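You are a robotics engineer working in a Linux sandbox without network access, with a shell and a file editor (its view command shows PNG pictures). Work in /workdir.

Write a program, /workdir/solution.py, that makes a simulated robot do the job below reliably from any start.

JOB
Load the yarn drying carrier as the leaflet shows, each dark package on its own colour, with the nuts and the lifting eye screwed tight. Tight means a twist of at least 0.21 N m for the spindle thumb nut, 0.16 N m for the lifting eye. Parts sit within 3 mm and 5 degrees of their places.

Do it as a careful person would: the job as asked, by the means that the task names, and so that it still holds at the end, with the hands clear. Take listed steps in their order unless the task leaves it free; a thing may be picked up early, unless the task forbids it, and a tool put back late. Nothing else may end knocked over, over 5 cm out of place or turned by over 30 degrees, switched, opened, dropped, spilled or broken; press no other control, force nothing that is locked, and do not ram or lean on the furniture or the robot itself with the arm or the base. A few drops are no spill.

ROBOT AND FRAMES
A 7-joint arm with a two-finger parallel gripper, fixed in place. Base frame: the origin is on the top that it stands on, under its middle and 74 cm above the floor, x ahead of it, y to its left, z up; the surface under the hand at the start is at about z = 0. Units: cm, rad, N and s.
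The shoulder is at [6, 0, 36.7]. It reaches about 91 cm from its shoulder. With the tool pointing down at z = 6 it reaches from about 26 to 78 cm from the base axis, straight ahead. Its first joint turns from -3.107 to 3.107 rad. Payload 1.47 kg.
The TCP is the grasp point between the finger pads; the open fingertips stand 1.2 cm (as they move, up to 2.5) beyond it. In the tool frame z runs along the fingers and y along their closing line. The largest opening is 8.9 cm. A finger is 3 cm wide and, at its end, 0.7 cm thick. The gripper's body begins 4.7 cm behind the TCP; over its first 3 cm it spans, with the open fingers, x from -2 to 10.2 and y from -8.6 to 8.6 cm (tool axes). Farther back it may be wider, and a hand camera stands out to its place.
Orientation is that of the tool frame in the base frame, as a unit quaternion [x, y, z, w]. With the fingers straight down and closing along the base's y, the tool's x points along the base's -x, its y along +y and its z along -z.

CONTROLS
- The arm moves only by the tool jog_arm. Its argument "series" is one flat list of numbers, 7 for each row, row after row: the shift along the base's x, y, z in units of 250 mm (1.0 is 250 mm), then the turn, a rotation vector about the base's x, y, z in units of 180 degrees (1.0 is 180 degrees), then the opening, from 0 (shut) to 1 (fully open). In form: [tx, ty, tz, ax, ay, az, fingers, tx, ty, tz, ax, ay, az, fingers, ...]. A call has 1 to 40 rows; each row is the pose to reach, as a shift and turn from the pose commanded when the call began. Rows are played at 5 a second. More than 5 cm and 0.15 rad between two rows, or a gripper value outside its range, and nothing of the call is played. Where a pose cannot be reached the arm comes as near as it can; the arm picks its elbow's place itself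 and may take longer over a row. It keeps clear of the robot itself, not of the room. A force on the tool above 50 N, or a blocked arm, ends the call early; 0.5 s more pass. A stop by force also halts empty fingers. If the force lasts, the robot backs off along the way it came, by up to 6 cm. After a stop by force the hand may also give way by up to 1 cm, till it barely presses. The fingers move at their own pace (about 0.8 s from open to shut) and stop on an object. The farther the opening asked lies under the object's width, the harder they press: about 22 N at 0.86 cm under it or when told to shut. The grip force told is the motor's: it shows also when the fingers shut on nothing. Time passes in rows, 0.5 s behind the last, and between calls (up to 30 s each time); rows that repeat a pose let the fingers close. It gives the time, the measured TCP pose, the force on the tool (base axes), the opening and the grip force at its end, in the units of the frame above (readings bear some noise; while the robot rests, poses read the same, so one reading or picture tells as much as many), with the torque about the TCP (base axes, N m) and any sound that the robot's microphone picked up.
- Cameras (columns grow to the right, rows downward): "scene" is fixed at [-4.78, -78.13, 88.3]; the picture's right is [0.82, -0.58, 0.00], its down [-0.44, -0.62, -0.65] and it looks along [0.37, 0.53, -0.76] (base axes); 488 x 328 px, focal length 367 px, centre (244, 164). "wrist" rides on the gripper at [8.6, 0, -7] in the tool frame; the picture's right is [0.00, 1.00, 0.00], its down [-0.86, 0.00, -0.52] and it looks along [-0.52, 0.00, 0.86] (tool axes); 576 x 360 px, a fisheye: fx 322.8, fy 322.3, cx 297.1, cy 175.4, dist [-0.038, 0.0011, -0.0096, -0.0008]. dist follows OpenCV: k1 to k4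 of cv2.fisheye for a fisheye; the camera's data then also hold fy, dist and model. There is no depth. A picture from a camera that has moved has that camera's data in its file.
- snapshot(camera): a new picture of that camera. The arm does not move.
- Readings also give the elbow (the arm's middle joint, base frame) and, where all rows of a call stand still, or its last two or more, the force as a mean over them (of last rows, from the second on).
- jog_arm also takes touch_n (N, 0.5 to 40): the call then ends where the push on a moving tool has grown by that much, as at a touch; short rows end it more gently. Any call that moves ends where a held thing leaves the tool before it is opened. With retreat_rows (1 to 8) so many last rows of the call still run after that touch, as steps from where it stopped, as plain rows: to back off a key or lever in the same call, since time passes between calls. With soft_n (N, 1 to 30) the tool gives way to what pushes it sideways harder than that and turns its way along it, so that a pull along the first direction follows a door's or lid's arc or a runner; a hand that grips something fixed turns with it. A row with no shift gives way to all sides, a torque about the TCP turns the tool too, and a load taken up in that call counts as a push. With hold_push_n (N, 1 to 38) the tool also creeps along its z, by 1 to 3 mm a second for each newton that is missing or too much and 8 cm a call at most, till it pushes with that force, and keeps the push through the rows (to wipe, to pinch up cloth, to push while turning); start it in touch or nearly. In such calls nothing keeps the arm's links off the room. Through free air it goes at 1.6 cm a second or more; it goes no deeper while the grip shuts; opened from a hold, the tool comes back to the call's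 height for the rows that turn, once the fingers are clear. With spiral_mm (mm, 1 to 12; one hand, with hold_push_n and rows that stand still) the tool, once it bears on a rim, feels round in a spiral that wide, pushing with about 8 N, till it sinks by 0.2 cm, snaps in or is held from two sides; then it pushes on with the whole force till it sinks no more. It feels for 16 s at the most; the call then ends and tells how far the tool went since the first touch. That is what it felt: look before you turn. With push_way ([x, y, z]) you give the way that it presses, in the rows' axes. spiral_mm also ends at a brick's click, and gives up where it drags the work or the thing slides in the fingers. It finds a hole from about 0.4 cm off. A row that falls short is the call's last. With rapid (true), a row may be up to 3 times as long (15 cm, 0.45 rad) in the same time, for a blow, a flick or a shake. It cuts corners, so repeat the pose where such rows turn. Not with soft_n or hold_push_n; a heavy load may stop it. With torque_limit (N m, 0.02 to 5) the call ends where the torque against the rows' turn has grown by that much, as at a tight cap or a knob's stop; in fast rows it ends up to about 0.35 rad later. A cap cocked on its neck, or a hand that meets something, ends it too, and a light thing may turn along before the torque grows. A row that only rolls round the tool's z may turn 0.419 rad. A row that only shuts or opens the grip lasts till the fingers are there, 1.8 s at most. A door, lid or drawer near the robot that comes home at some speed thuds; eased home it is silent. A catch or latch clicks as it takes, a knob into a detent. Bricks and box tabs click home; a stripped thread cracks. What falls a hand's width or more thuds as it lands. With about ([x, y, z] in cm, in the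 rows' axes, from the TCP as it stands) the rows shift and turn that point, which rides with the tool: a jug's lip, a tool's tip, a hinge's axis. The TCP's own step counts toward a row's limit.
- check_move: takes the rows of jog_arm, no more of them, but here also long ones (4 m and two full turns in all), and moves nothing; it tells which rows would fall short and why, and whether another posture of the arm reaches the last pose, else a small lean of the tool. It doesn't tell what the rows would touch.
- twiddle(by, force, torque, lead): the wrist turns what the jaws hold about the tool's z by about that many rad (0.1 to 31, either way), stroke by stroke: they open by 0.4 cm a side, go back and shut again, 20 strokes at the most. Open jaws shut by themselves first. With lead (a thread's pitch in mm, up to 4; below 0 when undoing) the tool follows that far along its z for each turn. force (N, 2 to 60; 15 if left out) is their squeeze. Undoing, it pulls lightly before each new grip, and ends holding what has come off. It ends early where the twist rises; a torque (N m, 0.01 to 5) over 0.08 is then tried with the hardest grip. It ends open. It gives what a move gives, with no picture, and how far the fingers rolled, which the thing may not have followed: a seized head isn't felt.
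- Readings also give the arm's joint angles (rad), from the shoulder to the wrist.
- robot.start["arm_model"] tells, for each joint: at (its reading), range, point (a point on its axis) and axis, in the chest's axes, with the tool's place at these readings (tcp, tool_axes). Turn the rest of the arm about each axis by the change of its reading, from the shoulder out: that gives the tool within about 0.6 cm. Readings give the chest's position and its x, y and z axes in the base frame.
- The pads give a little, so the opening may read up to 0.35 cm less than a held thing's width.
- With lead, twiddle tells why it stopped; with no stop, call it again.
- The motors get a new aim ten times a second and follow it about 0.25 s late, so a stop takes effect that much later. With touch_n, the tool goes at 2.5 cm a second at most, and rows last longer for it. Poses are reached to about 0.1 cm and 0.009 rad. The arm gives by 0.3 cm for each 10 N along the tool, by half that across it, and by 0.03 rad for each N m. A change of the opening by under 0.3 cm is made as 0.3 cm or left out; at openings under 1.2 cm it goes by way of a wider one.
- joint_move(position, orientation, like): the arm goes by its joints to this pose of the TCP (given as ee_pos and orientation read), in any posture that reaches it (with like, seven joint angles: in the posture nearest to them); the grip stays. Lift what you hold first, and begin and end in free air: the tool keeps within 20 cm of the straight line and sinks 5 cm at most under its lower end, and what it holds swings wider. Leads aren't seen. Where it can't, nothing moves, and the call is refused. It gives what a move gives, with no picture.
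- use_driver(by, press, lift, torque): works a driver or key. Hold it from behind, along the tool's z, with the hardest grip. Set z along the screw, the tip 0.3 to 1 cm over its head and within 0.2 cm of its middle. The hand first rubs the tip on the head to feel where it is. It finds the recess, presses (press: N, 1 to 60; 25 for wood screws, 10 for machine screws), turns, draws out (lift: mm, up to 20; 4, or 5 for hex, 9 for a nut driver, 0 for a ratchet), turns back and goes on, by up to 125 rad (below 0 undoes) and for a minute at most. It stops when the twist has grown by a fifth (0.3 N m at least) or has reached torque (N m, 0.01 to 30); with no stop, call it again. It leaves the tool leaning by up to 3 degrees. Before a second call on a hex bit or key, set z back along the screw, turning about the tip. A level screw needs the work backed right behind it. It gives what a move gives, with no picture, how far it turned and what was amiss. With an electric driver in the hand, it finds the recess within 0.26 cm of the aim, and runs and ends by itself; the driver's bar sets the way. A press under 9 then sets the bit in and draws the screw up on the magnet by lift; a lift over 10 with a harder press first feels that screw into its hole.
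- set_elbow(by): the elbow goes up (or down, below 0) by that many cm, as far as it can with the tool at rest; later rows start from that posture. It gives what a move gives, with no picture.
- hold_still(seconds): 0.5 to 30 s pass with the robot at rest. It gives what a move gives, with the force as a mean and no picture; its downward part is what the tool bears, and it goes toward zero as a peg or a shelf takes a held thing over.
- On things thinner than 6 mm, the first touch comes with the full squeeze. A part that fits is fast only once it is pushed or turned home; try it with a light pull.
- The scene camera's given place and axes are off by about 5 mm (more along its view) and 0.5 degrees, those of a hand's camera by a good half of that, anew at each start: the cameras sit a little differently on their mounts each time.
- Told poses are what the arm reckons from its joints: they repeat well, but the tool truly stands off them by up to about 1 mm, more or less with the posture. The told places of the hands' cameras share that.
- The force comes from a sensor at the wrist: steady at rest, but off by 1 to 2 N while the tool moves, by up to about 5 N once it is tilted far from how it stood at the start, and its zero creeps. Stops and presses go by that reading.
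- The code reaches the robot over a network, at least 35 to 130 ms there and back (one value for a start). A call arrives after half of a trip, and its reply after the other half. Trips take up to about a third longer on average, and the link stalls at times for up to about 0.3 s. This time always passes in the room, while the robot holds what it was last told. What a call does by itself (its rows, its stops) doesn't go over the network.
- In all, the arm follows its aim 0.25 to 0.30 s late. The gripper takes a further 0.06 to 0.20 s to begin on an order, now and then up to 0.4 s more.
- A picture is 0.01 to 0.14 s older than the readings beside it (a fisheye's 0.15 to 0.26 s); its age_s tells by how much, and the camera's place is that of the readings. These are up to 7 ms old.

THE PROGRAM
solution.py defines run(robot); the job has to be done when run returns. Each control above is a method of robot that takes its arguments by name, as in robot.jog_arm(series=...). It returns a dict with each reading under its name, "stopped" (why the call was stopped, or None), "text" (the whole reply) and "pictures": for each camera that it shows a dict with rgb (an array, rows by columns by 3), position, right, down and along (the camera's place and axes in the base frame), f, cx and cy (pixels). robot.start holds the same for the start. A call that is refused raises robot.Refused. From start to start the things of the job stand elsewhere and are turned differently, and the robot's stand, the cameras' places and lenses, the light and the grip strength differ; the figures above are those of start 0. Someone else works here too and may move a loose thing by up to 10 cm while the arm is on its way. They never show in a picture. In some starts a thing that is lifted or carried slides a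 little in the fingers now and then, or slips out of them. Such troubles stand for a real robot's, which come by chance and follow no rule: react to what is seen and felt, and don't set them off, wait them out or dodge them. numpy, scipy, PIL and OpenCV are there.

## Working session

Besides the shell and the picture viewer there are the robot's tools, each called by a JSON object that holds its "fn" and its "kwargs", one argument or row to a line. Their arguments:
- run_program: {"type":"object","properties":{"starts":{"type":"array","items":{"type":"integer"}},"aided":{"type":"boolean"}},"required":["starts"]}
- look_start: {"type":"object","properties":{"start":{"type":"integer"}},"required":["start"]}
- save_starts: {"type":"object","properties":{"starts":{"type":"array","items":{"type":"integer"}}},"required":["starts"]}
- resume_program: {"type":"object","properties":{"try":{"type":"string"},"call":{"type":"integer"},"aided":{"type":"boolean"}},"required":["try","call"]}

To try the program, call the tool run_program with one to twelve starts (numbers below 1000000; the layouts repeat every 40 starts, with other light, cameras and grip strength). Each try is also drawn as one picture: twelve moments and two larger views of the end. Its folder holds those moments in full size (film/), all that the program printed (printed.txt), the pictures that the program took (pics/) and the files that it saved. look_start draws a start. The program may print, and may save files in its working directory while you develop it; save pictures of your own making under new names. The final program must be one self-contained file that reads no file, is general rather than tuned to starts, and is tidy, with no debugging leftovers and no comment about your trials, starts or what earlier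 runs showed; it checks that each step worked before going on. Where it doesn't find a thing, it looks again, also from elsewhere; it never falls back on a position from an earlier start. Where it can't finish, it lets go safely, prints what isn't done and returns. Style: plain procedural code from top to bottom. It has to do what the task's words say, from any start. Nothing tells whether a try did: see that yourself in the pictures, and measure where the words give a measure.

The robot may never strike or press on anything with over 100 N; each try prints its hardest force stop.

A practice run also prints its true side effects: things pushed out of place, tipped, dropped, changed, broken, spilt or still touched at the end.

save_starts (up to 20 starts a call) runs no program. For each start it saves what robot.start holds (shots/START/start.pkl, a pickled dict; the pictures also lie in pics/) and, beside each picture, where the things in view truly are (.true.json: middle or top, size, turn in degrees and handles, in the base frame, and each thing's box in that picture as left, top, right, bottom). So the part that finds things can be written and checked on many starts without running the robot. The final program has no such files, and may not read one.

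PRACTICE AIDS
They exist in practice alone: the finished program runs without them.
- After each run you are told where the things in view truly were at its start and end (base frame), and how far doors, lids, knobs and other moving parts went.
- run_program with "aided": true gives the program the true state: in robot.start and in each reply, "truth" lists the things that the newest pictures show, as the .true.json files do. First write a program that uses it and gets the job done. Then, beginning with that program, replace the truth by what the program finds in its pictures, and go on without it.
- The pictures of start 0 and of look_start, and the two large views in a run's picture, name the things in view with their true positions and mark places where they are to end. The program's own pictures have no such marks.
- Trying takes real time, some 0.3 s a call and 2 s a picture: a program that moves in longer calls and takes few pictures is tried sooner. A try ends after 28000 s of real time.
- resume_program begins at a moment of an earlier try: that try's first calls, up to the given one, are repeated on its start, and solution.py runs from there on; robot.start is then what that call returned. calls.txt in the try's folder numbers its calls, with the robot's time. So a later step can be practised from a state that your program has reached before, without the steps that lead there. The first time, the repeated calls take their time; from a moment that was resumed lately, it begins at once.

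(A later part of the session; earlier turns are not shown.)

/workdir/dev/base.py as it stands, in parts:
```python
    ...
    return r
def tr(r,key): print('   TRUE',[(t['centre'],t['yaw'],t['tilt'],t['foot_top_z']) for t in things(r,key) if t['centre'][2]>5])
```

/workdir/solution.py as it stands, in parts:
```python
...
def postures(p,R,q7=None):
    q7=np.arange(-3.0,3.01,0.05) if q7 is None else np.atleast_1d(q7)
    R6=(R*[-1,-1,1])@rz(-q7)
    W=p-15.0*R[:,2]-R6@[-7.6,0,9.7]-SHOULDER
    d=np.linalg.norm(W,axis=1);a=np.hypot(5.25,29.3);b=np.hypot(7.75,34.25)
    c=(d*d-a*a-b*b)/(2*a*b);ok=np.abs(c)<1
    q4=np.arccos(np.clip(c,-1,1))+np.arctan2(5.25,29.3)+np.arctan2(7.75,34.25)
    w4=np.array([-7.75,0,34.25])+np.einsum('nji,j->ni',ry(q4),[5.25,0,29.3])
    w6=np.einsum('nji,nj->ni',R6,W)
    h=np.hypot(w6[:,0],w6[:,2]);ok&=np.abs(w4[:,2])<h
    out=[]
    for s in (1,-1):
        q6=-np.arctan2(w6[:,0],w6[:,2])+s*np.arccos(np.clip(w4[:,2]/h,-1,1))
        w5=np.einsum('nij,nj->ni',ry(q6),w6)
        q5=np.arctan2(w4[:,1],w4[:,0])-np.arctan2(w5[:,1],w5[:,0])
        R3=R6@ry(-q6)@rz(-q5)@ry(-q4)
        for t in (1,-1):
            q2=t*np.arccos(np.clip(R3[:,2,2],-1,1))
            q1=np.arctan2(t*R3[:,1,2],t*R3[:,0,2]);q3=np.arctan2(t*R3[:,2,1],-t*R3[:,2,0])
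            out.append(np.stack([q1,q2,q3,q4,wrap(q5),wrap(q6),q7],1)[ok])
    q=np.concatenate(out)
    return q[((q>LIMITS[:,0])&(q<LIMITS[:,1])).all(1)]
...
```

```bash
cd /workdir; cat > dev/truth.py <<'E'
import json,pickle,numpy as np
def truth(n):
    T={}
    for cam in ('scene','wrist'):
        for t in json.load(open(f'/workdir/shots/{n}/pics/000_{cam}.true.json'))['things']:
            T[(t['name'],tuple(t['centre']))]=t
    return list(T.values())
LAY=[n for n in range(40) if n!=5]
E
python3 - <<'E'
import sys; sys.path.insert(0,'dev')
from truth import *
for n in LAY:
    T=truth(n); c=[t for t in T if 'carrier' in t['name']][0]
    s=pickle.load(open(f'shots/{n}/start.pkl','rb'))
    sp=[np.array(c['centre'][:2])+6.5*np.array([np.cos(a),np.sin(a)]) for a in np.radians(c['yaw']+np.array([-90,30,150]))]
    r=lambda p:np.hypot(p[0]-6,p[1])
    dstand=lambda p:np.hypot(max(abs(p[0])-13.5,0),max(-13.5-p[1],p[1]-22,0))
    out=f"{n:2d} C({c['centre'][0]:.0f},{c['centre'][1]:.0f}) rC {r(c['centre']):.0f} sp {sorted(round(r(p)) for p in sp)} ds {min(dstand(p) for p in sp):.0f}"
    for k in ('yarn','spacer','plate','nut'):
        P=[t['centre'] for t in T if k in t['name']]
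        out+=f" |{k[:3]}{len(P)} r {min(map(r,P)):.0f}-{max(map(r,P)):.0f} ds {min(map(dstand,P)):.0f}"
    print(out, np.round(s['chest position'],1))
E
```

```text
 0 C(27,-18) rC 27 sp [23, 27, 33] ds 8 |yar6 r 17-39 ds 6 |spa3 r 55-71 ds 39 |pla3 r 42-59 ds 27 |nut3 r 37-51 ds 21 [ 0.  -0.  36.7]
 1 C(27,19) rC 28 sp [23, 28, 34] ds 7 |yar6 r 41-64 ds 17 |spa3 r 32-35 ds 24 |pla3 r 22-27 ds 14 |nut3 r 13-22 ds 5 [-0.   0.  36.7]
 2 C(27,13) rC 25 sp [19, 26, 30] ds 7 |yar6 r 41-61 ds 19 |spa3 r 34-46 ds 26 |pla3 r 24-40 ds 16 |nut3 r 15-26 ds 7 [-0.   0.  36.7]
 3 C(25,20) rC 28 sp [23, 27, 34] ds 5 |yar6 r 47-64 ds 23 |spa3 r 33-34 ds 19 |pla3 r 24-31 ds 16 |nut3 r 14-20 ds 6 [-0.  -0.  36.7]
 4 C(24,23) rC 29 sp [25, 28, 35] ds 4 |yar6 r 46-70 ds 23 |spa3 r 31-39 ds 23 |pla3 r 24-34 ds 16 |nut3 r 16-19 ds 7 [ 0.   0.  36.7]
 6 C(27,8) rC 22 sp [16, 25, 27] ds 7 |yar6 r 32-59 ds 9 |spa3 r 35-49 ds 25 |pla3 r 26-41 ds 14 |nut3 r 18-30 ds 7 [-0.   0.  36.7]
 7 C(27,24) rC 31 sp [27, 31, 38] ds 7 |yar6 r 45-71 ds 22 |spa3 r 34-39 ds 26 |pla3 r 25-29 ds 14 |nut3 r 15-29 ds 7 [-0.  -0.  36.7]
 8 C(27,24) rC 32 sp [29, 30, 38] ds 8 |yar6 r 51-70 ds 28 |spa3 r 34-38 ds 26 |pla3 r 24-30 ds 16 |nut3 r 17-18 ds 7 [ 0.   0.  36.7]
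 9 C(26,-7) rC 21 sp [15, 23, 26] ds 6 |yar6 r 20-40 ds 7 |spa3 r 47-61 ds 32 |pla3 r 35-58 ds 20 |nut3 r 32-45 ds 16 [-0.  -0.  36.7]
10 C(25,13) rC 23 sp [18, 24, 29] ds 5 |yar6 r 37-59 ds 14 |spa3 r 34-40 ds 26 |pla3 r 24-45 ds 16 |nut3 r 18-26 ds 8 [-0.  -0.  36.7]
11 C(33,14) rC 30 sp [24, 34, 34] ds 14 |yar6 r 39-59 ds 16 |spa3 r 34-38 ds 22 |pla3 r 24-45 ds 16 |nut3 r 17-28 ds 7 [-0.   0.  36.7]
12 C(30,-5) rC 25 sp [20, 25, 31] ds 12 |yar6 r 36-55 ds 26 |spa3 r 36-47 ds 20 |pla3 r 26-33 ds 11 |nut3 r 17-26 ds 1 [-0.   0.  36.7]
13 C(27,9) rC 23 sp [17, 25, 29] ds 7 |yar6 r 31-55 ds 9 |spa3 r 35-38 ds 23 |pla3 r 26-45 ds 16 |nut3 r 18-32 ds 7 [-0.   0.  36.7]
14 C(39,-4) rC 33 sp [30, 31, 40] ds 22 |yar6 r 42-65 ds 31 |spa3 r 30-38 ds 17 |pla3 r 29-44 ds 13 |nut2 r 16-18 ds 3 [ 0.   0.  36.7]
15 C(48,14) rC 44 sp [41, 42, 51] ds 29 |yar6 r 62-83 ds 47 |spa3 r 36-41 ds 22 |pla3 r 23-33 ds 8 |nut3 r 20-30 ds 10 [ 0.   0.  36.7]
16 C(27,10) rC 23 sp [18, 25, 29] ds 7 |yar6 r 31-55 ds 9 |spa3 r 33-36 ds 22 |pla3 r 24-43 ds 15 |nut3 r 15-27 ds 5 [-0.  -0.  36.7]
17 C(27,24) rC 32 sp [29, 30, 38] ds 7 |yar6 r 49-68 ds 26 |spa3 r 34-39 ds 26 |pla3 r 24-26 ds 16 |nut3 r 15-19 ds 7 [-0.  -0.  36.7]
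18 C(27,9) rC 23 sp [17, 24, 28] ds 7 |yar6 r 32-56 ds 9 |spa3 r 35-49 ds 24 |pla3 r 26-40 ds 16 |nut3 r 18-28 ds 7 [-0.   0.  36.7]
19 C(27,9) rC 23 sp [17, 24, 28] ds 7 |yar6 r 35-57 ds 15 |spa3 r 35-41 ds 26 |pla3 r 28-50 ds 16 |nut3 r 18-30 ds 8 [ 0.   0.  36.7]
20 C(35,10) rC 31 sp [24, 33, 35] ds 16 |yar6 r 31-54 ds 8 |spa3 r 35-43 ds 26 |pla3 r 29-43 ds 17 |nut3 r 19-30 ds 9 [-0.   0.  36.7]
21 C(26,23) rC 31 sp [28, 29, 38] ds 7 |yar6 r 45-68 ds 22 |spa3 r 34-35 ds 26 |pla3 r 24-34 ds 16 |nut3 r 15-21 ds 7 [-0.  -0.  36.7]
22 C(27,20) rC 29 sp [25, 28, 35] ds 7 |yar6 r 45-63 ds 22 |spa3 r 30-38 ds 21 |pla3 r 23-33 ds 14 |nut3 r 14-23 ds 6 [ 0.  -0.  36.7]
23 C(26,8) rC 22 sp [16, 23, 27] ds 6 |yar6 r 32-56 ds 9 |spa3 r 35-50 ds 26 |pla3 r 26-39 ds 16 |nut3 r 20-28 ds 8 [ 0.   0.  36.7]
24 C(24,35) rC 39 sp [36, 37, 46] ds 14 |yar6 r 57-79 ds 33 |spa3 r 27-37 ds 20 |pla3 r 24-28 ds 14 |nut3 r 15-21 ds 7 [ 0.   0.  36.7]
25 C(27,19) rC 29 sp [24, 28, 35] ds 7 |yar6 r 41-64 ds 18 |spa3 r 32-39 ds 18 |pla3 r 24-29 ds 16 |nut3 r 15-22 ds 7 [-0.   0.  36.7]
26 C(26,23) rC 30 sp [26, 28, 37] ds 6 |yar6 r 44-67 ds 21 |spa3 r 34-40 ds 26 |pla3 r 24-33 ds 16 |nut3 r 15-21 ds 7 [-0.  -0.  36.7]
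27 C(26,15) rC 25 sp [20, 25, 31] ds 6 |yar6 r 39-61 ds 16 |spa3 r 31-41 ds 24 |pla3 r 22-33 ds 14 |nut3 r 15-24 ds 6 [ 0.   0.  36.7]
28 C(27,8) rC 23 sp [17, 24, 28] ds 7 |yar6 r 33-55 ds 14 |spa3 r 35-44 ds 26 |pla3 r 26-40 ds 16 |nut3 r 19-30 ds 7 [-0.  -0.  36.7]
29 C(27,19) rC 28 sp [25, 27, 35] ds 7 |yar6 r 46-65 ds 24 |spa3 r 34-37 ds 26 |pla3 r 26-38 ds 16 |nut3 r 17-24 ds 7 [-0.   0.  36.7]
30 C(31,-4) rC 26 sp [20, 27, 31] ds 13 |yar6 r 43-64 ds 32 |spa3 r 36-42 ds 20 |pla3 r 26-36 ds 11 |nut3 r 20-25 ds 5 [-0.   0.  36.7]
31 C(42,-7) rC 36 sp [31, 36, 42] ds 23 |yar6 r 41-61 ds 31 |spa3 r 35-36 ds 19 |pla3 r 26-36 ds 11 |nut3 r 18-22 ds 3 [ 0.   0.  36.7]
32 C(23,9) rC 19 sp [14, 20, 25] ds 3 |yar6 r 30-54 ds 8 |spa3 r 35-43 ds 26 |pla3 r 25-46 ds 14 |nut3 r 18-30 ds 7 [ 0.   0.  36.7]
33 C(34,15) rC 32 sp [29, 29, 38] ds 15 |yar6 r 42-62 ds 20 |spa3 r 34-47 ds 21 |pla3 r 23-32 ds 13 |nut3 r 15-26 ds 7 [-0.   0.  36.7]
34 C(33,-6) rC 28 sp [24, 26, 34] ds 15 |yar6 r 19-43 ds 5 |spa3 r 47-54 ds 32 |pla3 r 31-61 ds 16 |nut3 r 29-44 ds 13 [-0.  -0.  36.7]
35 C(24,14) rC 23 sp [18, 22, 29] ds 4 |yar6 r 38-57 ds 14 |spa3 r 34-44 ds 26 |pla3 r 24-36 ds 16 |nut3 r 15-27 ds 7 [-0.   0.  36.7]
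36 C(27,24) rC 32 sp [28, 30, 38] ds 7 |yar6 r 46-68 ds 23 |spa3 r 27-35 ds 19 |pla3 r 20-32 ds 11 |nut3 r 15-23 ds 7 [-0.   0.  36.7]
37 C(25,20) rC 28 sp [24, 27, 34] ds 5 |yar6 r 45-64 ds 23 |spa3 r 34-38 ds 23 |pla3 r 24-26 ds 13 |nut3 r 17-40 ds 7 [-0.  -0.  36.7]
38 C(24,24) rC 30 sp [26, 28, 36] ds 4 |yar6 r 46-70 ds 23 |spa3 r 30-37 ds 22 |pla3 r 21-30 ds 14 |nut3 r 15-18 ds 7 [-0.   0.  36.7]
39 C(26,14) rC 25 sp [20, 25, 31] ds 6 |yar6 r 41-60 ds 18 |spa3 r 36-47 ds 26 |pla3 r 24-32 ds 16 |nut3 r 21-35 ds 9 [-0.   0.  36.7]
```

```bash
cd /workdir; cat > dev/k0.py <<'E'
"""Load the yarn drying carrier. Lengths are in cm and angles in rad, in the base frame."""
import cv2
import numpy as np
from scipy.optimize import least_squares
from scipy.spatial.transform import Rotation

UP = np.array([0.0, 0.0, 1.0])
E
cat > dev/k1.py <<'E'

# ---------------------------------------------------------------- the arm's shape

SHOULDER = np.array([6.0, 0.0, 36.7])
LIMITS = np.array([[-3.054, 3.054], [-2.025, 2.059], [-3.054, 3.054], [-0.052, 3.159],
                   [-3.054, 3.054], [-1.658, 3.107], [-3.054, 3.054]])
# Balls that fill the links: link, x, y, z, radius.
ARM_BALLS = np.array([
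    [0, 0, 0, 0, 5.2], [0, 0, 4, 0, 5.0],
    [1, 0, 8, 0, 4.8], [1, 0, 7.5, 6, 4.6], [1, 0, 4, 11, 4.6], [1, 0, 0, 16, 4.6],
    [2, 0, 0, -7, 4.5], [2, 4, -1.5, -1, 4.8],
    [3, 0, -6.5, 0, 4.5], [3, -4, -6, 4, 4.3], [3, -7.75, -3, 9, 4.2], [3, -7.75, 0, 15, 4.0],
    [4, 0, 0, -14, 3.9], [4, 0, -1.5, -9.5, 3.8], [4, 0, -3, -5, 3.6], [4, 0, -3, 0, 3.8],
    [5, 0, 2, 0, 4.0], [5, -4, 1.5, 0, 4.0], [5, -7.6, 0, 0, 4.2], [5, -7.6, 0, 4.5, 4.0]])
# Balls that fill the gripper's body and the camera, in the tool frame: x, y, z, radius.
HAND_BALLS = np.array([
    [0, 0, -16.5, 4.0], [0, 1.8, -13, 3.7], [0, -1.8, -13, 3.7], [0, 2.2, -10, 3.3], [0, -2.2, -10, 3.3],
    [0, 0, -7.3, 2.7], [0, 2.8, -7.3, 2.7], [0, -2.8, -7.3, 2.7], [-4.4, 0, -10, 2.3],
    [4.2, 0, -12, 1.3], [6.6, 0, -10.2, 1.2], [9.3, 0, -8.1, 1.9]])
STAND_LOW, STAND_HIGH = np.array([-13.5, -13.5, 0.0]), np.array([13.5, 22.0, 9.7])
# Upright posts: x, y, radius, top.
ROBOT_POSTS = np.array([[6, 0, 5.0, 34], [6, 0, 6.4, 11.5], [-10.5, 15.5, 3.5, 150]])


def rz(a):
    c, s, o = np.cos(a), np.sin(a), np.zeros(np.shape(a))
    return np.stack([c, -s, o, s, c, o, o, o, o + 1], -1).reshape(o.shape + (3, 3))


def ry(a):
    c, s, o = np.cos(a), np.sin(a), np.zeros(np.shape(a))
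    return np.stack([c, o, s, o, o + 1, o, -s, o, c], -1).reshape(o.shape + (3, 3))


def wrap(a):
    return (a + np.pi) % (2 * np.pi) - np.pi


def length(v):
    return np.linalg.norm(v, axis=-1)


def unit(v):
    return v / (length(v)[..., None] + 1e-12)


def pointing_down(yaw, tilt=0.0):
    """Tool axes with the camera toward yaw; a tilt above 0 raises the camera's side."""
    return rz(yaw + np.pi) @ ry(np.pi + tilt)


def finger_reach(width):
    """How far the fingertips stand beyond the TCP at an opening."""
    return np.sqrt(5.5 ** 2 - (width / 2 - 0.95) ** 2) - 3.04


def frames(q):
    """The axes and origins of the seven links, the TCP and the tool's axes at joint angles q."""
    axes = [rz(q[..., 0])]
    for i in range(1, 7):
        axes.append(axes[-1] @ (ry if i % 2 else rz)(q[..., i]))
    upper = SHOULDER + axes[1] @ [0, 0, 29.3]
    elbow = upper + axes[2] @ [5.25, 0, 0]
    wrist = elbow + axes[3] @ [-7.75, 0, 34.25]
    flange = wrist + axes[5] @ [-7.6, 0, 9.7]
    shoulder = np.broadcast_to(SHOULDER, wrist.shape)
    origins = [shoulder, shoulder, upper, elbow, wrist, wrist, flange]
    return np.stack(axes, -3), np.stack(origins, -2), flange + axes[6] @ [0, 0, 15.0], axes[6] * [-1, -1, 1]


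def postures(places, turns, step=0.2):
    """Joint angles for each of the tool poses, over the last joint's range, and the pose that each belongs to."""
    last = np.arange(-2.9, 2.91, step)
    index, q7 = np.repeat(np.arange(len(places)), len(last)), np.tile(last, len(places))
    link6 = (turns[index] * [-1, -1, 1]) @ rz(-q7)
    wrist = places[index] - 15.0 * turns[index, :, 2] - link6 @ [-7.6, 0, 9.7] - SHOULDER
    a, b = np.hypot(5.25, 29.3), np.hypot(7.75, 34.25)
    bend = (length(wrist) ** 2 - a * a - b * b) / (2 * a * b)
    q4 = np.arccos(np.clip(bend, -1, 1)) + np.arctan2(5.25, 29.3) + np.arctan2(7.75, 34.25)
    in4 = [-7.75, 0, 34.25] + np.einsum("nji,j->ni", ry(q4), [5.25, 0, 29.3])
    in6 = np.einsum("nji,nj->ni", link6, wrist)
    lean = in4[:, 2] / np.hypot(in6[:, 0], in6[:, 2])
    found = []
    for side in (1, -1):
        q6 = side * np.arccos(np.clip(lean, -1, 1)) - np.arctan2(in6[:, 0], in6[:, 2])
        in5 = np.einsum("nij,nj->ni", ry(q6), in6)
        q5 = np.arctan2(in4[:, 1], in4[:, 0]) - np.arctan2(in5[:, 1], in5[:, 0])
        link3 = link6 @ ry(-q6) @ rz(-q5) @ ry(-q4)
        for sign in (1, -1):
            q1 = np.arctan2(sign * link3[:, 1, 2], sign * link3[:, 0, 2])
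            q2 = sign * np.arccos(np.clip(link3[:, 2, 2], -1, 1))
            q3 = np.arctan2(sign * link3[:, 2, 1], -sign * link3[:, 2, 0])
            found.append(np.stack([q1, q2, q3, q4, wrap(q5), wrap(q6), q7], 1))
    q = np.concatenate(found)
    good = np.tile((abs(bend) < 0.985) & (abs(lean) < 1), 4) & (joint_room(q) > 0.05)
    return q[good], np.tile(index, 4)[good]


def joint_room(q):
    return np.minimum(q - LIMITS[:, 0], LIMITS[:, 1] - q).min(-1)


def follow(q, places, turns):
    """The postures that jogging leads to from q over a short way: the joints move as little as they can."""
    for _ in range(3):
        axes, origins, tcp, tool = frames(q)
        hinges = np.stack([axes[:, i, :, 2 - i % 2] for i in range(7)], 1)
        jac = np.concatenate([np.cross(hinges, tcp[:, None] - origins) / 100, hinges], 2)
        miss = np.concatenate([(places - tcp) / 100, np.cross(tool, turns, axis=1).sum(2) / 2], 1)
        gram = jac.transpose(0, 2, 1) @ jac + 1e-5 * np.eye(6)
        q = q + (jac @ np.linalg.solve(gram, miss[..., None]))[..., 0]
    return q


def finger_balls(width):
    tip, half = finger_reach(width), width / 2
    side = [[x, half + 0.3, tip - 0.55, 0.55] for x in (-1.05, 0, 1.05)]
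    side += [[x, half + 0.6, tip - z, 0.95] for x in (-0.75, 0.75) for z in (2.0, 3.5)]
    side += [[0, half + 2.4, tip - 5.0, 1.3], [0, half + 3.7, tip - 6.9, 1.4]]
    return np.concatenate([side, np.array(side) * [1, -1, 1, 1]])


def post_gaps(centres, radii, posts):
    """The least gap between balls and upright posts, for each posture."""
    side = np.hypot(centres[..., 0, None] - posts[:, 0], centres[..., 1, None] - posts[:, 1]) - posts[:, 2]
    over = centres[..., 2, None] - posts[:, 3]
    gap = np.hypot(np.maximum(side, 0), np.maximum(over, 0)) + np.minimum(np.maximum(side, over), 0)
    return (gap.min(2) - radii).min(1)


def ball_gaps(centres, radii, one, other):
    return (length(centres[:, one, None] - centres[:, None, other]) - radii[one, None] - radii[other]).min((1, 2))


def clearances(q, width, posts, load=()):
    """For each posture the gap that the robot keeps to itself, and the gap to the table and the posts on it."""
    axes, origins, tcp, tool = frames(q)
    link = ARM_BALLS[:, 0].astype(int)
    hand = np.concatenate([HAND_BALLS, finger_balls(width), np.reshape(load, (-1, 4))])
    centres = np.concatenate([origins[:, link] + np.einsum("nkij,kj->nki", axes[:, link], ARM_BALLS[:, 1:4]),
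                              tcp[:, None] + hand[:, :3] @ tool.transpose(0, 2, 1)], 1)
    radii = np.concatenate([ARM_BALLS[:, 4], hand[:, 3]])
    link = np.concatenate([link, np.full(len(HAND_BALLS), 6), np.full(len(hand) - len(HAND_BALLS), 7)])
    moving = link >= 2
    beside = length(np.maximum(np.maximum(STAND_LOW - centres, centres - STAND_HIGH), 0)) - radii
    own = np.min([beside.min(1), post_gaps(centres[:, moving], radii[moving], ROBOT_POSTS),
                  post_gaps(centres[:, link == 1], radii[link == 1], ROBOT_POSTS[2:]),
                  ball_gaps(centres, radii, link >= 4, link <= 1),
                  ball_gaps(centres, radii, link >= 6, (link == 2) | (link == 3))], 0)
    floor = (centres[..., 2] - radii)[:, link < 7].min(1) - 1.3
    return own, np.minimum(floor, post_gaps(centres[:, moving], radii[moving], posts))
E
cat > dev/e1.py <<'E'
import pickle,time
def run(robot):
    rng=np.random.default_rng(1); D=[]; r=robot.start; t0=time.time()
    none=np.array([[500,0,1,1.]])
    def rows(p0,R0,poses,w):
        out=[]
        for p,R in poses: out+=list((p-p0)/25)+list(Rotation.from_matrix(R@R0.T).as_rotvec()/np.pi)+[w/8.9]
        return [float(x) for x in out]
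    w=5.0
    r=robot.jog_arm(series=[0,0,.16,0,0,0,w/8.9,0,0,.2,0,0,0,w/8.9])
    for k in range(60):
        if time.time()-t0>520: break
        az=rng.uniform(-1.2,0.9); p=SHOULDER*[1,1,0]+np.array([np.cos(az),np.sin(az),0])*rng.uniform(24,32)+[0,0,38]
        yaw=az+rng.uniform(-2.2,2.2); R=pointing_down(yaw)
        Q,_=postures(p[None],R[None]); own,_=clearances(Q,w,none)
        el=frames(Q)[1][:,3,2]
        flip=(k//6)%2==1
        ok=(own>2)&(joint_room(Q)>0.2)&(el>48)&((Q[:,5]<0)==flip)&(abs(Q[:,2])<1.6)
        if not ok.any(): continue
        Q=Q[ok]; q=Q[np.argmin(abs(Q-r['joint angles']).max(1)+rng.uniform(0,1.5,len(Q)))]
        q0=np.array(r['joint angles'])
        try: r=robot.joint_move(position=[float(x) for x in p],orientation=[float(x) for x in Rotation.from_matrix(R).as_quat()],like=[float(x) for x in q]); D.append(('jm',q0,q,r['joint angles'],r['t'],r['stopped']))
        except robot.Refused as e: D.append(('jm',q0,q,None,r['t'],str(e))); continue
        p0=np.array(r['ee_pos']); R0=Rotation.from_quat(r['orientation']).as_matrix()
        for j in range(12):
            a=az+rng.uniform(-.4,.4); z=rng.choice([3,3,14,20,26]); rad=rng.uniform(9,17)
            e=SHOULDER*[1,1,0]+np.array([np.cos(a),np.sin(a),0])*rad+[0,0,z]; m=p0*[1,1,0]+[0,0,z+rng.uniform(0,10)]
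            dy=rng.uniform(-1,1); tl=rng.choice([0,0,0,.3,-.3])
            poses=[(p0+(m-p0)*s,pointing_down(yaw+dy*s,tl*s)) for s in np.arange(1,13)/12]+[(m+(e-m)*s,pointing_down(yaw+dy,tl)) for s in np.arange(1,29)/28]
            c=robot.check_move(series=rows(p0,R0,poses,w)); D.append(('ck',r['joint angles'],p0,R0,poses,c['text']))
        pickle.dump(D,open('ck.pkl','wb'))
    print(len(D),time.time()-t0); print(D[-1][-1][:1500])
E
cat dev/k0.py dev/k1.py dev/e1.py > solution.py; python3 - <<'E'
exec(open('/workdir/solution.py').read())
import pickle,time
s=pickle.load(open('/workdir/shots/0/start.pkl','rb'))
q=np.array(s['joint angles']); print(frames(q)[2],s['ee_pos'])
R=pointing_down(0.3,0.3); print(R.round(2))
Q,i=postures(np.array([[40,0,20.]]),R[None]); print(len(Q),abs(frames(Q)[2]-[40,0,20]).max(),abs(frames(Q)[3]-R).max())
t=time.time(); print([x.round(1)[:8] for x in clearances(Q,5,np.array([[500,0,1,1.]]))],time.time()-t)
Q2=follow(Q,np.tile([40,0,23.],(len(Q),1)),np.tile(rz(.1)@R,(len(Q),1,1))); print(abs(frames(Q2)[2]-[40,0,23]).max(),abs(frames(Q2)[3]-rz(.1)@R).max())
E
```

```text
[46.73807547 -2.52370558 35.7510213 ] [46.71, -2.49, 35.79]
[[ 0.91  0.3   0.28]
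 [ 0.28 -0.96  0.09]
 [ 0.3   0.   -0.96]]
45 1.2012613126444194e-13 4.315518525409728e-15
[array([10.7, 10.7, 10.6, 10.1,  8. ,  4.4,  6.2,  7. ]), array([23., 23., 23., 23., 23., 23., 23., 23.])] 0.0015447139739990234
0.017806966318545392 0.0006156462279955366
```

{"fn": "run_program", "kwargs": {
  "starts": [33],
  "aided": true
}}

```text
start 33: the program ran to its end; ended at 168 s after 418 calls; force stops 0; side effects: none; picture: runs/012_start33/film.png
truly, at the start (base frame, cm): drying carrier middle [34.2, 15.1, 9.2], turned -1.0 degrees; red yarn package middle [48.1, 44.9, 2.9], turned -80.0 degrees; pink yarn package middle [19.5, 51.1, 3.4], turned -91.0 degrees; package spacer middle [39.5, -4.8, 1.1], turned -90.0 degrees; top plate middle [26.7, -9.1, 1.1], turned -17.0 degrees; green yarn package middle [22.1, 43.0, 3.4], turned -113.0 degrees; yellow yarn package middle [28.8, 35.0, 3.4], turned -91.0 degrees; package spacer middle [39.1, -33.8, 0.6], turned -85.0 degrees; top plate middle [35.7, -12.0, 1.1], turned -15.0 degrees; blue yarn package middle [29.0, 51.0, 3.4], turned -91.0 degrees; white yarn package middle [38.5, 50.8, 3.4], turned -91.0 degrees; package spacer middle [25.8, -30.6, 0.6], turned 163.0 degrees; top plate middle [30.0, -21.2, 1.1], turned -90.0 degrees; spindle thumb nut middle [20.5, -4.8, 1.4], turned -90.0 degrees; spindle thumb nut middle [20.5, -13.0, 1.4], turned -90.0 degrees; spindle thumb nut middle [20.5, -21.2, 1.4], turned -90.0 degrees
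truly, at the end (base frame, cm): drying carrier middle [34.2, 15.1, 9.2], turned -1.0 degrees; red yarn package middle [48.1, 44.9, 2.9], turned -80.0 degrees; pink yarn package middle [19.5, 51.1, 3.4], turned -91.0 degrees; package spacer middle [39.5, -4.8, 1.1], turned -90.0 degrees; top plate middle [26.7, -9.1, 1.1], turned -17.0 degrees; green yarn package middle [22.1, 43.0, 3.4], turned -113.0 degrees; yellow yarn package middle [28.8, 35.0, 3.4], turned -91.0 degrees; package spacer middle [39.1, -33.8, 0.6], turned -85.0 degrees; top plate middle [35.7, -12.0, 1.1], turned -15.0 degrees; blue yarn package middle [29.0, 51.0, 3.4], turned -91.0 degrees; white yarn package middle [38.5, 50.8, 3.4], turned -91.0 degrees; package spacer middle [25.8, -30.6, 0.6], turned 163.0 degrees; top plate middle [30.0, -21.2, 1.1], turned -90.0 degrees; spindle thumb nut middle [20.5, -4.8, 1.4], turned -90.0 degrees; spindle thumb nut middle [20.5, -13.0, 1.4], turned -90.0 degrees; spindle thumb nut middle [20.5, -21.2, 1.4], turned -90.0 degrees
417 523.5222373008728
would fall short: row 35, 36, 37, 38, 39, 40 (row 35: the arm would meet the robot's body; short by 0.3 cm and 0.0 rad; no clear posture reaches the last pose from here)
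```

```bash
cd /workdir; cat > dev/ck.py <<'E'
exec(open('/workdir/dev/k0.py').read()+open('/workdir/dev/k1.py').read())
import pickle,re,collections
D=pickle.load(open('/workdir/runs/012_start33/ck.pkl','rb'))
t=0
for d in D:
    if d[0]=='jm':
        dq=abs(d[2]-d[1])
        print('JM',dq.round(1), 'dt %.1f'%(d[4]-t), 'miss %.2f'%abs(np.array(d[3])-d[2]).max() if d[3] is not None else 'REFUSED', d[5] or ''); t=d[4]
print(collections.Counter(re.sub(r'[\d.]+','',d[-1].split('(')[-1].split(';')[0]) for d in D if d[0]=='ck'))
E
python3 dev/ck.py
```

```text
JM [0.4 0.1 0.3 0.2 0.1 0.1 1.4] dt 3.6 miss 0.05 
JM [0.2 0.1 0.3 0.1 0.3 0.1 3. ] dt 6.1 miss 0.08 
JM [0.3 0.3 0.1 0.  0.2 0.3 1.4] dt 0.0 REFUSED it found no way there; nothing moved
JM [1.4 0.  0.5 0.1 0.3 0.  0. ] dt 4.4 miss 0.01 
JM [1.8 0.2 0.5 0.  0.4 0.1 0.8] dt 5.4 miss 0.10 
JM [0.3 0.3 0.1 0.1 0.2 0.2 0.3] dt 3.1 miss 0.09 
JM [2.3 0.1 1.2 0.3 2.5 2.7 1. ] dt 9.2 miss 0.02 
JM [1.  0.1 0.1 0.1 0.1 0.  0.4] dt 3.8 miss 0.01 
JM [1.6 0.  0.1 0.1 0.1 0.  0.4] dt 4.4 miss 0.03 
JM [0.6 0.1 0.3 0.2 0.  0.  0. ] dt 3.4 miss 0.03 
JM [0.7 0.  0.  0.  0.  0.  0.6] dt 3.7 miss 0.04 
JM [0.7 0.1 0.1 0.  0.1 0.  4. ] dt 7.0 miss 0.04 
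JM [0.2 0.7 0.3 0.3 3.5 3.  2.8] dt 7.7 miss 0.01 
JM [0.3 0.1 0.2 0.1 0.2 0.1 0.8] dt 3.8 miss 0.05 
JM [0.3 0.2 0.3 0.  0.3 0.1 0.6] dt 3.3 miss 0.03 
JM [0.2 0.3 0.4 0.  0.4 0.2 0.4] dt 3.1 miss 0.06 
JM [0.6 0.3 0.1 0.  0.2 0.3 0.2] dt 3.3 miss 0.07 
JM [1.8 0.7 0.9 0.1 0.8 0.5 1.9] dt 4.8 miss 0.01 
JM [2.7 0.1 0.7 0.2 2.7 2.7 1.2] dt 7.1 miss 0.02 
JM [1.7 0.3 0.1 0.2 0.2 0.1 0.2] dt 4.8 miss 0.03 
JM [1.  0.  0.3 0.1 0.1 0.  1.2] dt 4.1 miss 0.02 
JM [0.  0.2 0.3 0.2 0.1 0.1 0.8] dt 3.6 miss 0.01 
JM [0.7 0.2 0.2 0.2 0.1 0.1 3.4] dt 6.6 miss 0.01 
JM [0.9 0.2 0.1 0.1 0.1 0.1 3.2] dt 6.4 miss 0.00 
JM [1.7 0.2 1.6 0.4 2.2 2.8 0.6] dt 6.6 miss 0.01 
JM [0.4 0.2 0.2 0.1 0.3 0.2 0.2] dt 3.2 miss 0.02 
JM [1.5 0.2 0.1 0.1 0.2 0.2 2. ] dt 5.1 miss 0.07 
JM [1.8 0.5 1.  0.1 0.8 0.4 1.5] dt 4.8 miss 0.00 
JM [0.1 0.1 0.  0.  0.  0.  1.2] dt 4.2 miss 0.01 
JM [1.1 0.3 0.8 0.  0.6 0.2 1.2] dt 4.2 miss 0.04 
JM [3.1 0.4 1.7 0.4 2.2 2.8 2. ] dt 8.4 miss 0.02 
JM [0.2 0.1 0.  0.  0.  0.  3.6] dt 6.8 miss 0.08 
JM [3.2 0.3 2.  0.1 5.3 0.1 0.3] dt 9.6 miss 0.01 
Counter({"row : the arm would meet the robot's body": 217, 'every row is in reach': 104, ' is at the shoulder)': 63})
```

```bash
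cd /workdir; cat > dev/ck.py <<'E'
exec(open('/workdir/dev/k0.py').read()+open('/workdir/dev/k1.py').read())
import pickle,re,collections
D=pickle.load(open('/workdir/runs/012_start33/ck.pkl','rb'))
none=np.array([[500,0,1,1.]])
def detail(q,w=5.0):
    q=q[None]
    axes, origins, tcp, tool = frames(q)
    link = ARM_BALLS[:, 0].astype(int)
    hand = np.concatenate([HAND_BALLS, finger_balls(w)])
    c = np.concatenate([origins[:, link] + np.einsum("nkij,kj->nki", axes[:, link], ARM_BALLS[:, 1:4]),tcp[:, None] + hand[:, :3] @ tool.transpose(0, 2, 1)], 1)[0]
    r = np.concatenate([ARM_BALLS[:, 4], hand[:, 3]]); link = np.concatenate([link, np.full(len(HAND_BALLS), 6), np.full(len(hand) - len(HAND_BALLS), 7)])
    out=[]
    for i in range(len(c)):
        out.append((length(np.maximum(np.maximum(STAND_LOW - c[i], c[i] - STAND_HIGH), 0)) - r[i],i,link[i],'stand'))
        if link[i]>=2:
            for k in range(3): out.append((post_gaps(c[None,[i]],r[[i]],ROBOT_POSTS[[k]])[0],i,link[i],'post%d'%k))
        for j in range(i):
            if (link[i]>=4 and link[j]<=1) or (link[i]>=6 and link[j] in(2,3)): out.append((length(c[i]-c[j])-r[i]-r[j],i,link[i],'b%d'%j))
    return min(out)
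C=[d for d in D if d[0]=='ck']
q=np.array([d[1] for d in C]); path=[]
for k in range(40):
    q=follow(q,np.array([d[4][k][0] for d in C]),np.array([d[4][k][1] for d in C])); path.append(q)
path=np.array(path)
if __name__=='__main__':
  res=collections.defaultdict(list); free=collections.defaultdict(list); lim=[]
  for i,d in enumerate(C):
    m=re.search(r'\(row (\d+): ([^;]*); short by ([\d.]+)',d[-1]); k=int(m.group(1))-1 if m else 40
    jr=joint_room(path[:,i]); kl=np.argmax(jr<0.0) if (jr<0).any() else 40
    own=clearances(path[:,i],5.0,none)[0]
    if min(k,kl)>0:
        j=np.argmin(own[:min(k,kl)]); g=detail(path[j,i])
        if g[0]<0.7: free[g[1:]].append(round(g[0],1))
    if m and 'body' in m.group(2) and k<kl:
        g=detail(path[k,i]); res[g[1:]].append(round(float(g[0]),1))
    elif m: lim.append((k-kl,m.group(2)[:22]))
  for k in sorted(res): print('BLOCK',[str(x) for x in k],sorted(res[k]))
  for k in sorted(free): print('FREE',[str(x) for x in k],[float(x) for x in sorted(free[k])[:8]])
  print(collections.Counter(x[1] for x in lim), np.percentile([x[0] for x in lim],[0,10,50,90,100]))
  d=[d for d in D if d[0]=='jm' and d[3] is None][0]; print(d[1],d[2],detail(d[2]),detail(d[1]))
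E
python3 dev/ck.py
```

```text
BLOCK ['6', '2', 'post2'] [-7.5, -5.0, 1.8]
BLOCK ['13', '4', 'b3'] [1.6]
BLOCK ['14', '4', 'b0'] [2.2]
BLOCK ['14', '4', 'b1'] [2.7]
BLOCK ['14', '4', 'b2'] [1.0]
BLOCK ['15', '4', 'post0'] [0.3, 0.5, 0.6]
BLOCK ['16', '5', 'b2'] [1.8]
BLOCK ['18', '5', 'b0'] [2.2]
BLOCK ['18', '5', 'b2'] [-2.0, -1.4, 0.2, 0.6]
BLOCK ['18', '5', 'post0'] [0.7]
BLOCK ['19', '5', 'b0'] [1.8]
BLOCK ['19', '5', 'b2'] [-3.2, -3.0, -2.4, -1.5, -1.3, -1.3, -1.2, -1.0, -0.0, 0.1]
BLOCK ['20', '6', 'b2'] [-2.0, -1.7]
BLOCK ['21', '6', 'b2'] [-2.6, -2.3, -1.9, -0.1]
BLOCK ['22', '6', 'b2'] [-0.9, -0.7, -0.5, -0.5, 0.2, 1.0]
BLOCK ['22', '6', 'post0'] [2.2]
BLOCK ['23', '6', 'b2'] [-1.4]
BLOCK ['24', '6', 'b2'] [-4.4, -4.0, -2.6]
BLOCK ['25', '6', 'stand'] [2.9]
BLOCK ['26', '6', 'stand'] [-1.2, -1.1, -0.8, -0.2]
BLOCK ['27', '6', 'stand'] [-0.1, 0.4]
BLOCK ['28', '6', 'b0'] [0.4, 0.7, 1.1, 1.5, 1.6, 1.9]
BLOCK ['28', '6', 'b1'] [-0.5]
BLOCK ['28', '6', 'b2'] [-5.2, -3.0, 0.3, 1.0]
BLOCK ['28', '6', 'post0'] [-0.1, 0.3, 0.5, 0.9, 1.5]
BLOCK ['28', '6', 'stand'] [0.4]
BLOCK ['31', '6', 'b0'] [1.4, 1.9]
BLOCK ['31', '6', 'b2'] [0.3, 0.6]
BLOCK ['31', '6', 'post0'] [0.4, 0.8, 2.1]
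BLOCK ['31', '6', 'post1'] [0.4, 1.9]
BLOCK ['31', '6', 'stand'] [-0.2, -0.1, -0.0, 0.1, 0.1, 0.1, 0.2, 0.2, 0.4, 1.2]
BLOCK ['32', '7', 'stand'] [1.2]
BLOCK ['34', '7', 'stand'] [-0.3]
BLOCK ['39', '7', 'stand'] [-1.0]
BLOCK ['40', '7', 'post0'] [-0.3, 0.4, 0.5, 0.8, 1.0, 1.1, 1.1, 1.4, 1.4, 1.8]
BLOCK ['40', '7', 'stand'] [-1.4, -1.2, -1.1, -0.7, -0.5, -0.5, -0.5, -0.4, -0.2, 0.0, 5.0]
BLOCK ['41', '7', 'stand'] [-0.3, -0.2]
BLOCK ['45', '7', 'stand'] [-0.6]
BLOCK ['48', '7', 'stand'] [-1.1, -0.7, -0.5]
BLOCK ['49', '7', 'b1'] [1.2]
BLOCK ['49', '7', 'post0'] [0.1, 0.3, 0.4, 0.5, 0.6, 0.9, 0.9, 1.0, 1.0, 1.0]
BLOCK ['49', '7', 'stand'] [-1.2, -1.0, -1.0, -0.9, -0.8, -0.8, -0.7, -0.6, -0.6, -0.6, -0.5, -0.4, -0.4, -0.4, -0.3, -0.3, -0.3, -0.3, -0.2, 0.0, 0.4, 2.5]
FREE ['6', '2', 'post2'] [-7.5, -6.9, -6.8, -6.7, -6.4, -5.2, -4.8, -3.4]
FREE ['7', '2', 'post2'] [-6.0]
FREE ['8', '3', 'post2'] [-6.6]
FREE ['9', '3', 'post2'] [-7.5]
FREE ['14', '4', 'b2'] [-3.0, 0.1, 0.5]
FREE ['15', '4', 'post0'] [0.3, 0.6]
FREE ['16', '5', 'post0'] [-0.0, 0.6, 0.6]
FREE ['18', '5', 'b2'] [-1.9, -1.2, -0.8, -0.3]
FREE ['19', '5', 'b2'] [-2.9, -2.6, -1.8, -1.7, -1.0, -0.9, -0.8, -0.8]
FREE ['20', '6', 'b2'] [-3.3, -1.4, -1.4, -0.3]
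FREE ['21', '6', 'b2'] [-2.4, -2.0, -1.8, -1.3, 0.2]
FREE ['22', '6', 'b2'] [-2.8, -0.8, -0.5, -0.2, -0.2, -0.1, 0.4, 0.5]
FREE ['23', '6', 'b2'] [-1.0]
FREE ['24', '6', 'b2'] [-3.9, -3.8, -2.6, -2.2, 0.4]
FREE ['26', '6', 'stand'] [-0.7, -0.3, 0.4]
FREE ['27', '6', 'stand'] [-0.0]
FREE ['28', '6', 'b1'] [0.2]
FREE ['28', '6', 'b2'] [-4.6, -4.3, -2.6, -0.1]
FREE ['28', '6', 'post0'] [0.3, 0.6]
FREE ['31', '6', 'stand'] [-0.1, 0.2, 0.3, 0.3, 0.3, 0.4, 0.4, 0.6]
FREE ['32', '7', 'stand'] [0.4]
FREE ['34', '7', 'stand'] [0.3]
FREE ['35', '7', 'stand'] [-1.0]
FREE ['39', '7', 'stand'] [-0.6]
FREE ['40', '7', 'post0'] [0.3]
FREE ['40', '7', 'stand'] [-1.1, -0.8, -0.8, -0.2, -0.1, 0.0, 0.1, 0.2]
FREE ['41', '7', 'stand'] [-0.1, 0.1, 0.3]
FREE ['44', '7', 'stand'] [0.0]
FREE ['45', '7', 'stand'] [0.3]
FREE ['48', '7', 'stand'] [-0.8, -0.5, -0.1]
FREE ['49', '7', 'stand'] [-0.7, -0.7, -0.6, -0.5, -0.4, -0.4, -0.2, -0.2]
Counter({'the arm would meet the': 66, 'joint 2, 4 at its end ': 31, 'joint 4 at its end (1 ': 10, 'joint 1, 7 at its end ': 6, 'joint 3 at its end (1 ': 5, 'joint 1, 3 at its end ': 4, 'joint 1 at its end (1 ': 3, 'joint 3, 7 at its end ': 2, 'joint 4, 7 at its end ': 1, 'joint 5, 7 at its end ': 1}) [-5.  1.  5. 20. 30.]
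[-1.614 -0.838  0.518  2.47   0.38   1.449 -2.149] [-1.27706153 -1.18560447  0.65324154  2.49849595  0.60514933  1.71190329
 -0.7       ] (np.float64(2.3578338546862554), 8, np.int64(3), 'post2') (np.float64(6.220883898043983), 8, np.int64(3), 'post2')
```

```bash
cd /workdir; python3 - <<'E'
s=open('dev/k1.py').read()
s=s.replace("[0, 0, 0, 0, 5.2], [0, 0, 4, 0, 5.0],\n    [1, 0, 8, 0, 4.8], [1, 0, 7.5, 6, 4.6], [1, 0, 4, 11, 4.6]","[0, 0, 0, 0, 6.5], [0, 0, 4, 0, 6.0],\n    [1, 0, 8, 0, 5.2], [1, 0, 7.5, 6, 5.2], [1, 0, 4, 11, 5.2]")
s=s.replace("[[6, 0, 5.0, 34], [6, 0, 6.4, 11.5], [-10.5, 15.5, 3.5, 150]]","[[6, 0, 6.2, 34], [6, 0, 7.6, 12], [-10.5, 15.5, 5.5, 150]]")
s+='''

def strain(q, width, posts, load=()):
    """A cost for each posture: 0 with room on all sides, over 100 where it is not to be used."""
    own, room = clearances(q, width, posts, load)
    joints = joint_room(q)
    cost = np.maximum(2.5 - own, 0) + 1.5 * np.maximum(2.0 - room, 0) + 6 * np.maximum(0.3 - joints, 0)
    return cost + 100 * ((own < 0.4) | (room < 0.15) | (joints < 0.06))


def sweep(q, places, turns, width, posts, load=()):
    """Jog each posture through rows of poses; gives the last postures and the worst cost on the way."""
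    worst = np.zeros(len(q))
    for place, turn in zip(places, turns):
        moved = follow(q, place, turn)
        jerk = abs(moved - q).max(1)
        worst = np.maximum(worst, strain(moved, width, posts, load) + 100 * (jerk > 0.6) + 5 * np.maximum(jerk - 0.3, 0))
        q = moved
    return q, worst


def gate(places, height):
    """Where the way to a place leaves the travelling height: above it, but within easy reach."""
    out = places[..., :2] - SHOULDER[:2]
    spot = SHOULDER[:2] + unit(out) * np.clip(length(out), 25, 58)[..., None]
    return np.concatenate([spot, np.full(spot.shape[:-1] + (1,), float(height))], -1)


def approaches(now, places, turns, costs, width, posts, load=(), rise=12.0, height=34.0):
    """Ways to reach one of the tool poses from a gate, the best first: the last `rise` cm go straight down."""
    q, index = postures(places, turns)
    habit = costs[index] + 0.25 * abs(q - now).max(1) + 0.25 * abs(q[:, 2]) + 0.1 * abs(q[:, 4])
    final = strain(q, width, posts, load) if len(q) else habit
    order = np.argsort(habit + final)
    order = order[final[order] < 100]
    order = np.concatenate([order[:60], order[60::max(1, len(order) // 120)]])
    if not len(order):
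        return []
    q, index, habit, final = q[order], index[order], habit[order], final[order]
    over = places[index] + rise * UP
    top = gate(over, max(height, over[:, 2].max()))
    way = [places[index] + s * rise * UP for s in np.linspace(0, 1, int(rise / 3) + 2)[1:]]
    way += [over + s * (top - over) for s in np.linspace(0, 1, int(length(top - over).max() / 3.5) + 2)[1:]]
    high, worst = sweep(q, way, [turns[index]] * len(way), width, posts, load)
    cost = habit + (final + worst) / 2
    return [dict(place=places[index[i]], turn=turns[index[i]], over=over[i], gate=top[i], q=q[i], high=high[i],
                 cost=cost[i], index=index[i]) for i in np.argsort(cost) if worst[i] < 100]
'''
open('dev/k1.py','w').write(s)
E
cat > dev/feas.py <<'E'
exec(open('/workdir/dev/k0.py').read()+open('/workdir/dev/k1.py').read())
import sys,time; sys.path.insert(0,'/workdir/dev')
from truth import *
np.set_printoptions(precision=1,suppress=True,linewidth=200)
now=np.array([0,-.6,0,2.4,0,1.3,0])
yaws=np.arange(24)*np.pi/12
for n in LAY:
    T=truth(n); c=[t for t in T if 'carrier' in t['name']][0]
    sp=[np.array(c['centre'][:2])+6.5*np.array([np.cos(a),np.sin(a)]) for a in np.radians(c['yaw']+np.array([-90,30,150]))]
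    parts=[t for t in T if 'carrier' not in t['name'] and 'eye' not in t['name']]
    msg=[]; t0=time.time()
    for t in parts:
        pk='yarn' in t['name']; nut='nut' in t['name']
        posts=[[*c['centre'][:2],10.5,3]]+[[*s,0.8 if pk else 2.9,18.3] for s in sp]+[[*o['centre'][:2],min(o['size'][:2])/2,o['foot_top_z'][1]] for o in parts if o is not t and (pk or 'yarn' not in o['name'])]
        z=t['foot_top_z'][0]+(5.9 if pk else 2.65 if nut else 2.4); w=min(t['size'][:2])+1.3
        tilts=np.array([0,.2,-.2,.4,-.4,.6,-.6,.8,-.8])
        for use in (1,3,9):
            tl=np.repeat(tilts[:use],24); R=pointing_down(np.tile(yaws,use),tl)
            P=approaches(now,np.tile([*t['centre'][:2],z],(len(R),1)),R,4*abs(tl),w,np.array(posts),rise=9)
            if P: break
        if not P: msg.append('FAIL %s %s'%(t['name'],t['centre']))
        elif use>1 or P[0]['cost']>3.5: msg.append('%s r%.0f tilt %.1f c%.1f q5 %.1f'%(t['name'][:9],np.hypot(t['centre'][0]-6,t['centre'][1]),tl[P[0]['index']],P[0]['cost'],P[0]['q'][4]))
    for k,s in enumerate(sp):
        posts=np.array([[*c['centre'][:2],10.5,3]]+[[*o,2.9,18.7] for o in sp if o is not s])
        R=pointing_down(yaws)
        P=approaches(now,np.tile([*s,14.0],(24,1)),R,0*yaws,7.2,np.array([[*c['centre'][:2],10.5,3]]+[[*o,r_,z_] for o in sp if o is not s for r_,z_ in((2.9,16),(.8,18.3))]),rise=16)
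        if not P or P[0]['cost']>2.5: msg.append('SP r%.0f %s'%(np.hypot(s[0]-6,s[1]),'c%.1f %s'%(P[0]['cost'],P[0]['q']) if P else 'FAIL'))
    print(n,'%.1fs'%(time.time()-t0),'; '.join(msg))
E
python3 dev/feas.py
```

```text
0 2.7s 
1 3.0s spindle t r13 tilt -0.2 c2.9 q5 -2.1
2 2.4s 
3 2.5s spindle t r14 tilt 0.0 c3.5 q5 2.1; spindle t r17 tilt 0.0 c4.2 q5 -1.1
4 2.5s 
6 3.0s 
7 2.3s spindle t r15 tilt 0.0 c4.2 q5 1.1
8 2.3s 
9 2.4s 
10 2.5s 
11 2.6s 
12 3.2s spindle t r17 tilt -0.4 c5.8 q5 -0.1
13 2.4s 
14 1.9s 
15 2.1s pink yarn r78 tilt 0.4 c2.1 q5 -0.1; blue yarn r74 tilt 0.2 c1.3 q5 -0.0; white yar r83 tilt 0.6 c3.0 q5 0.1
16 2.3s 
17 2.2s spindle t r15 tilt 0.0 c4.2 q5 -1.1; spindle t r15 tilt 0.0 c3.6 q5 -2.1
18 2.2s 
19 2.3s 
20 2.3s 
21 2.3s spindle t r15 tilt 0.0 c4.3 q5 1.1
22 2.3s spindle t r15 tilt 0.0 c4.1 q5 -1.1; spindle t r14 tilt 0.0 c3.7 q5 2.1
23 3.1s FAIL spindle thumb nut [25.3, -3.6, 1.8]
24 2.2s white yar r79 tilt 0.4 c2.1 q5 0.1; spindle t r15 tilt 0.0 c3.8 q5 -1.1
25 2.2s spindle t r15 tilt 0.0 c3.8 q5 -2.1
26 2.2s 
27 3.1s spindle t r15 tilt 0.2 c4.9 q5 2.4; spindle t r15 tilt 0.2 c5.0 q5 2.5
28 2.6s 
29 2.3s 
30 2.7s 
31 2.4s spindle t r18 tilt 0.0 c3.7 q5 -1.2
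32 2.2s 
33 2.3s spindle t r15 tilt 0.0 c3.6 q5 -1.1
34 2.2s 
35 2.5s spindle t r15 tilt 0.0 c3.9 q5 1.1
36 2.6s spindle t r15 tilt 0.0 c3.6 q5 -2.1
37 2.6s 
38 2.2s spindle t r15 tilt 0.0 c5.3 q5 -2.1
39 2.3s 
```

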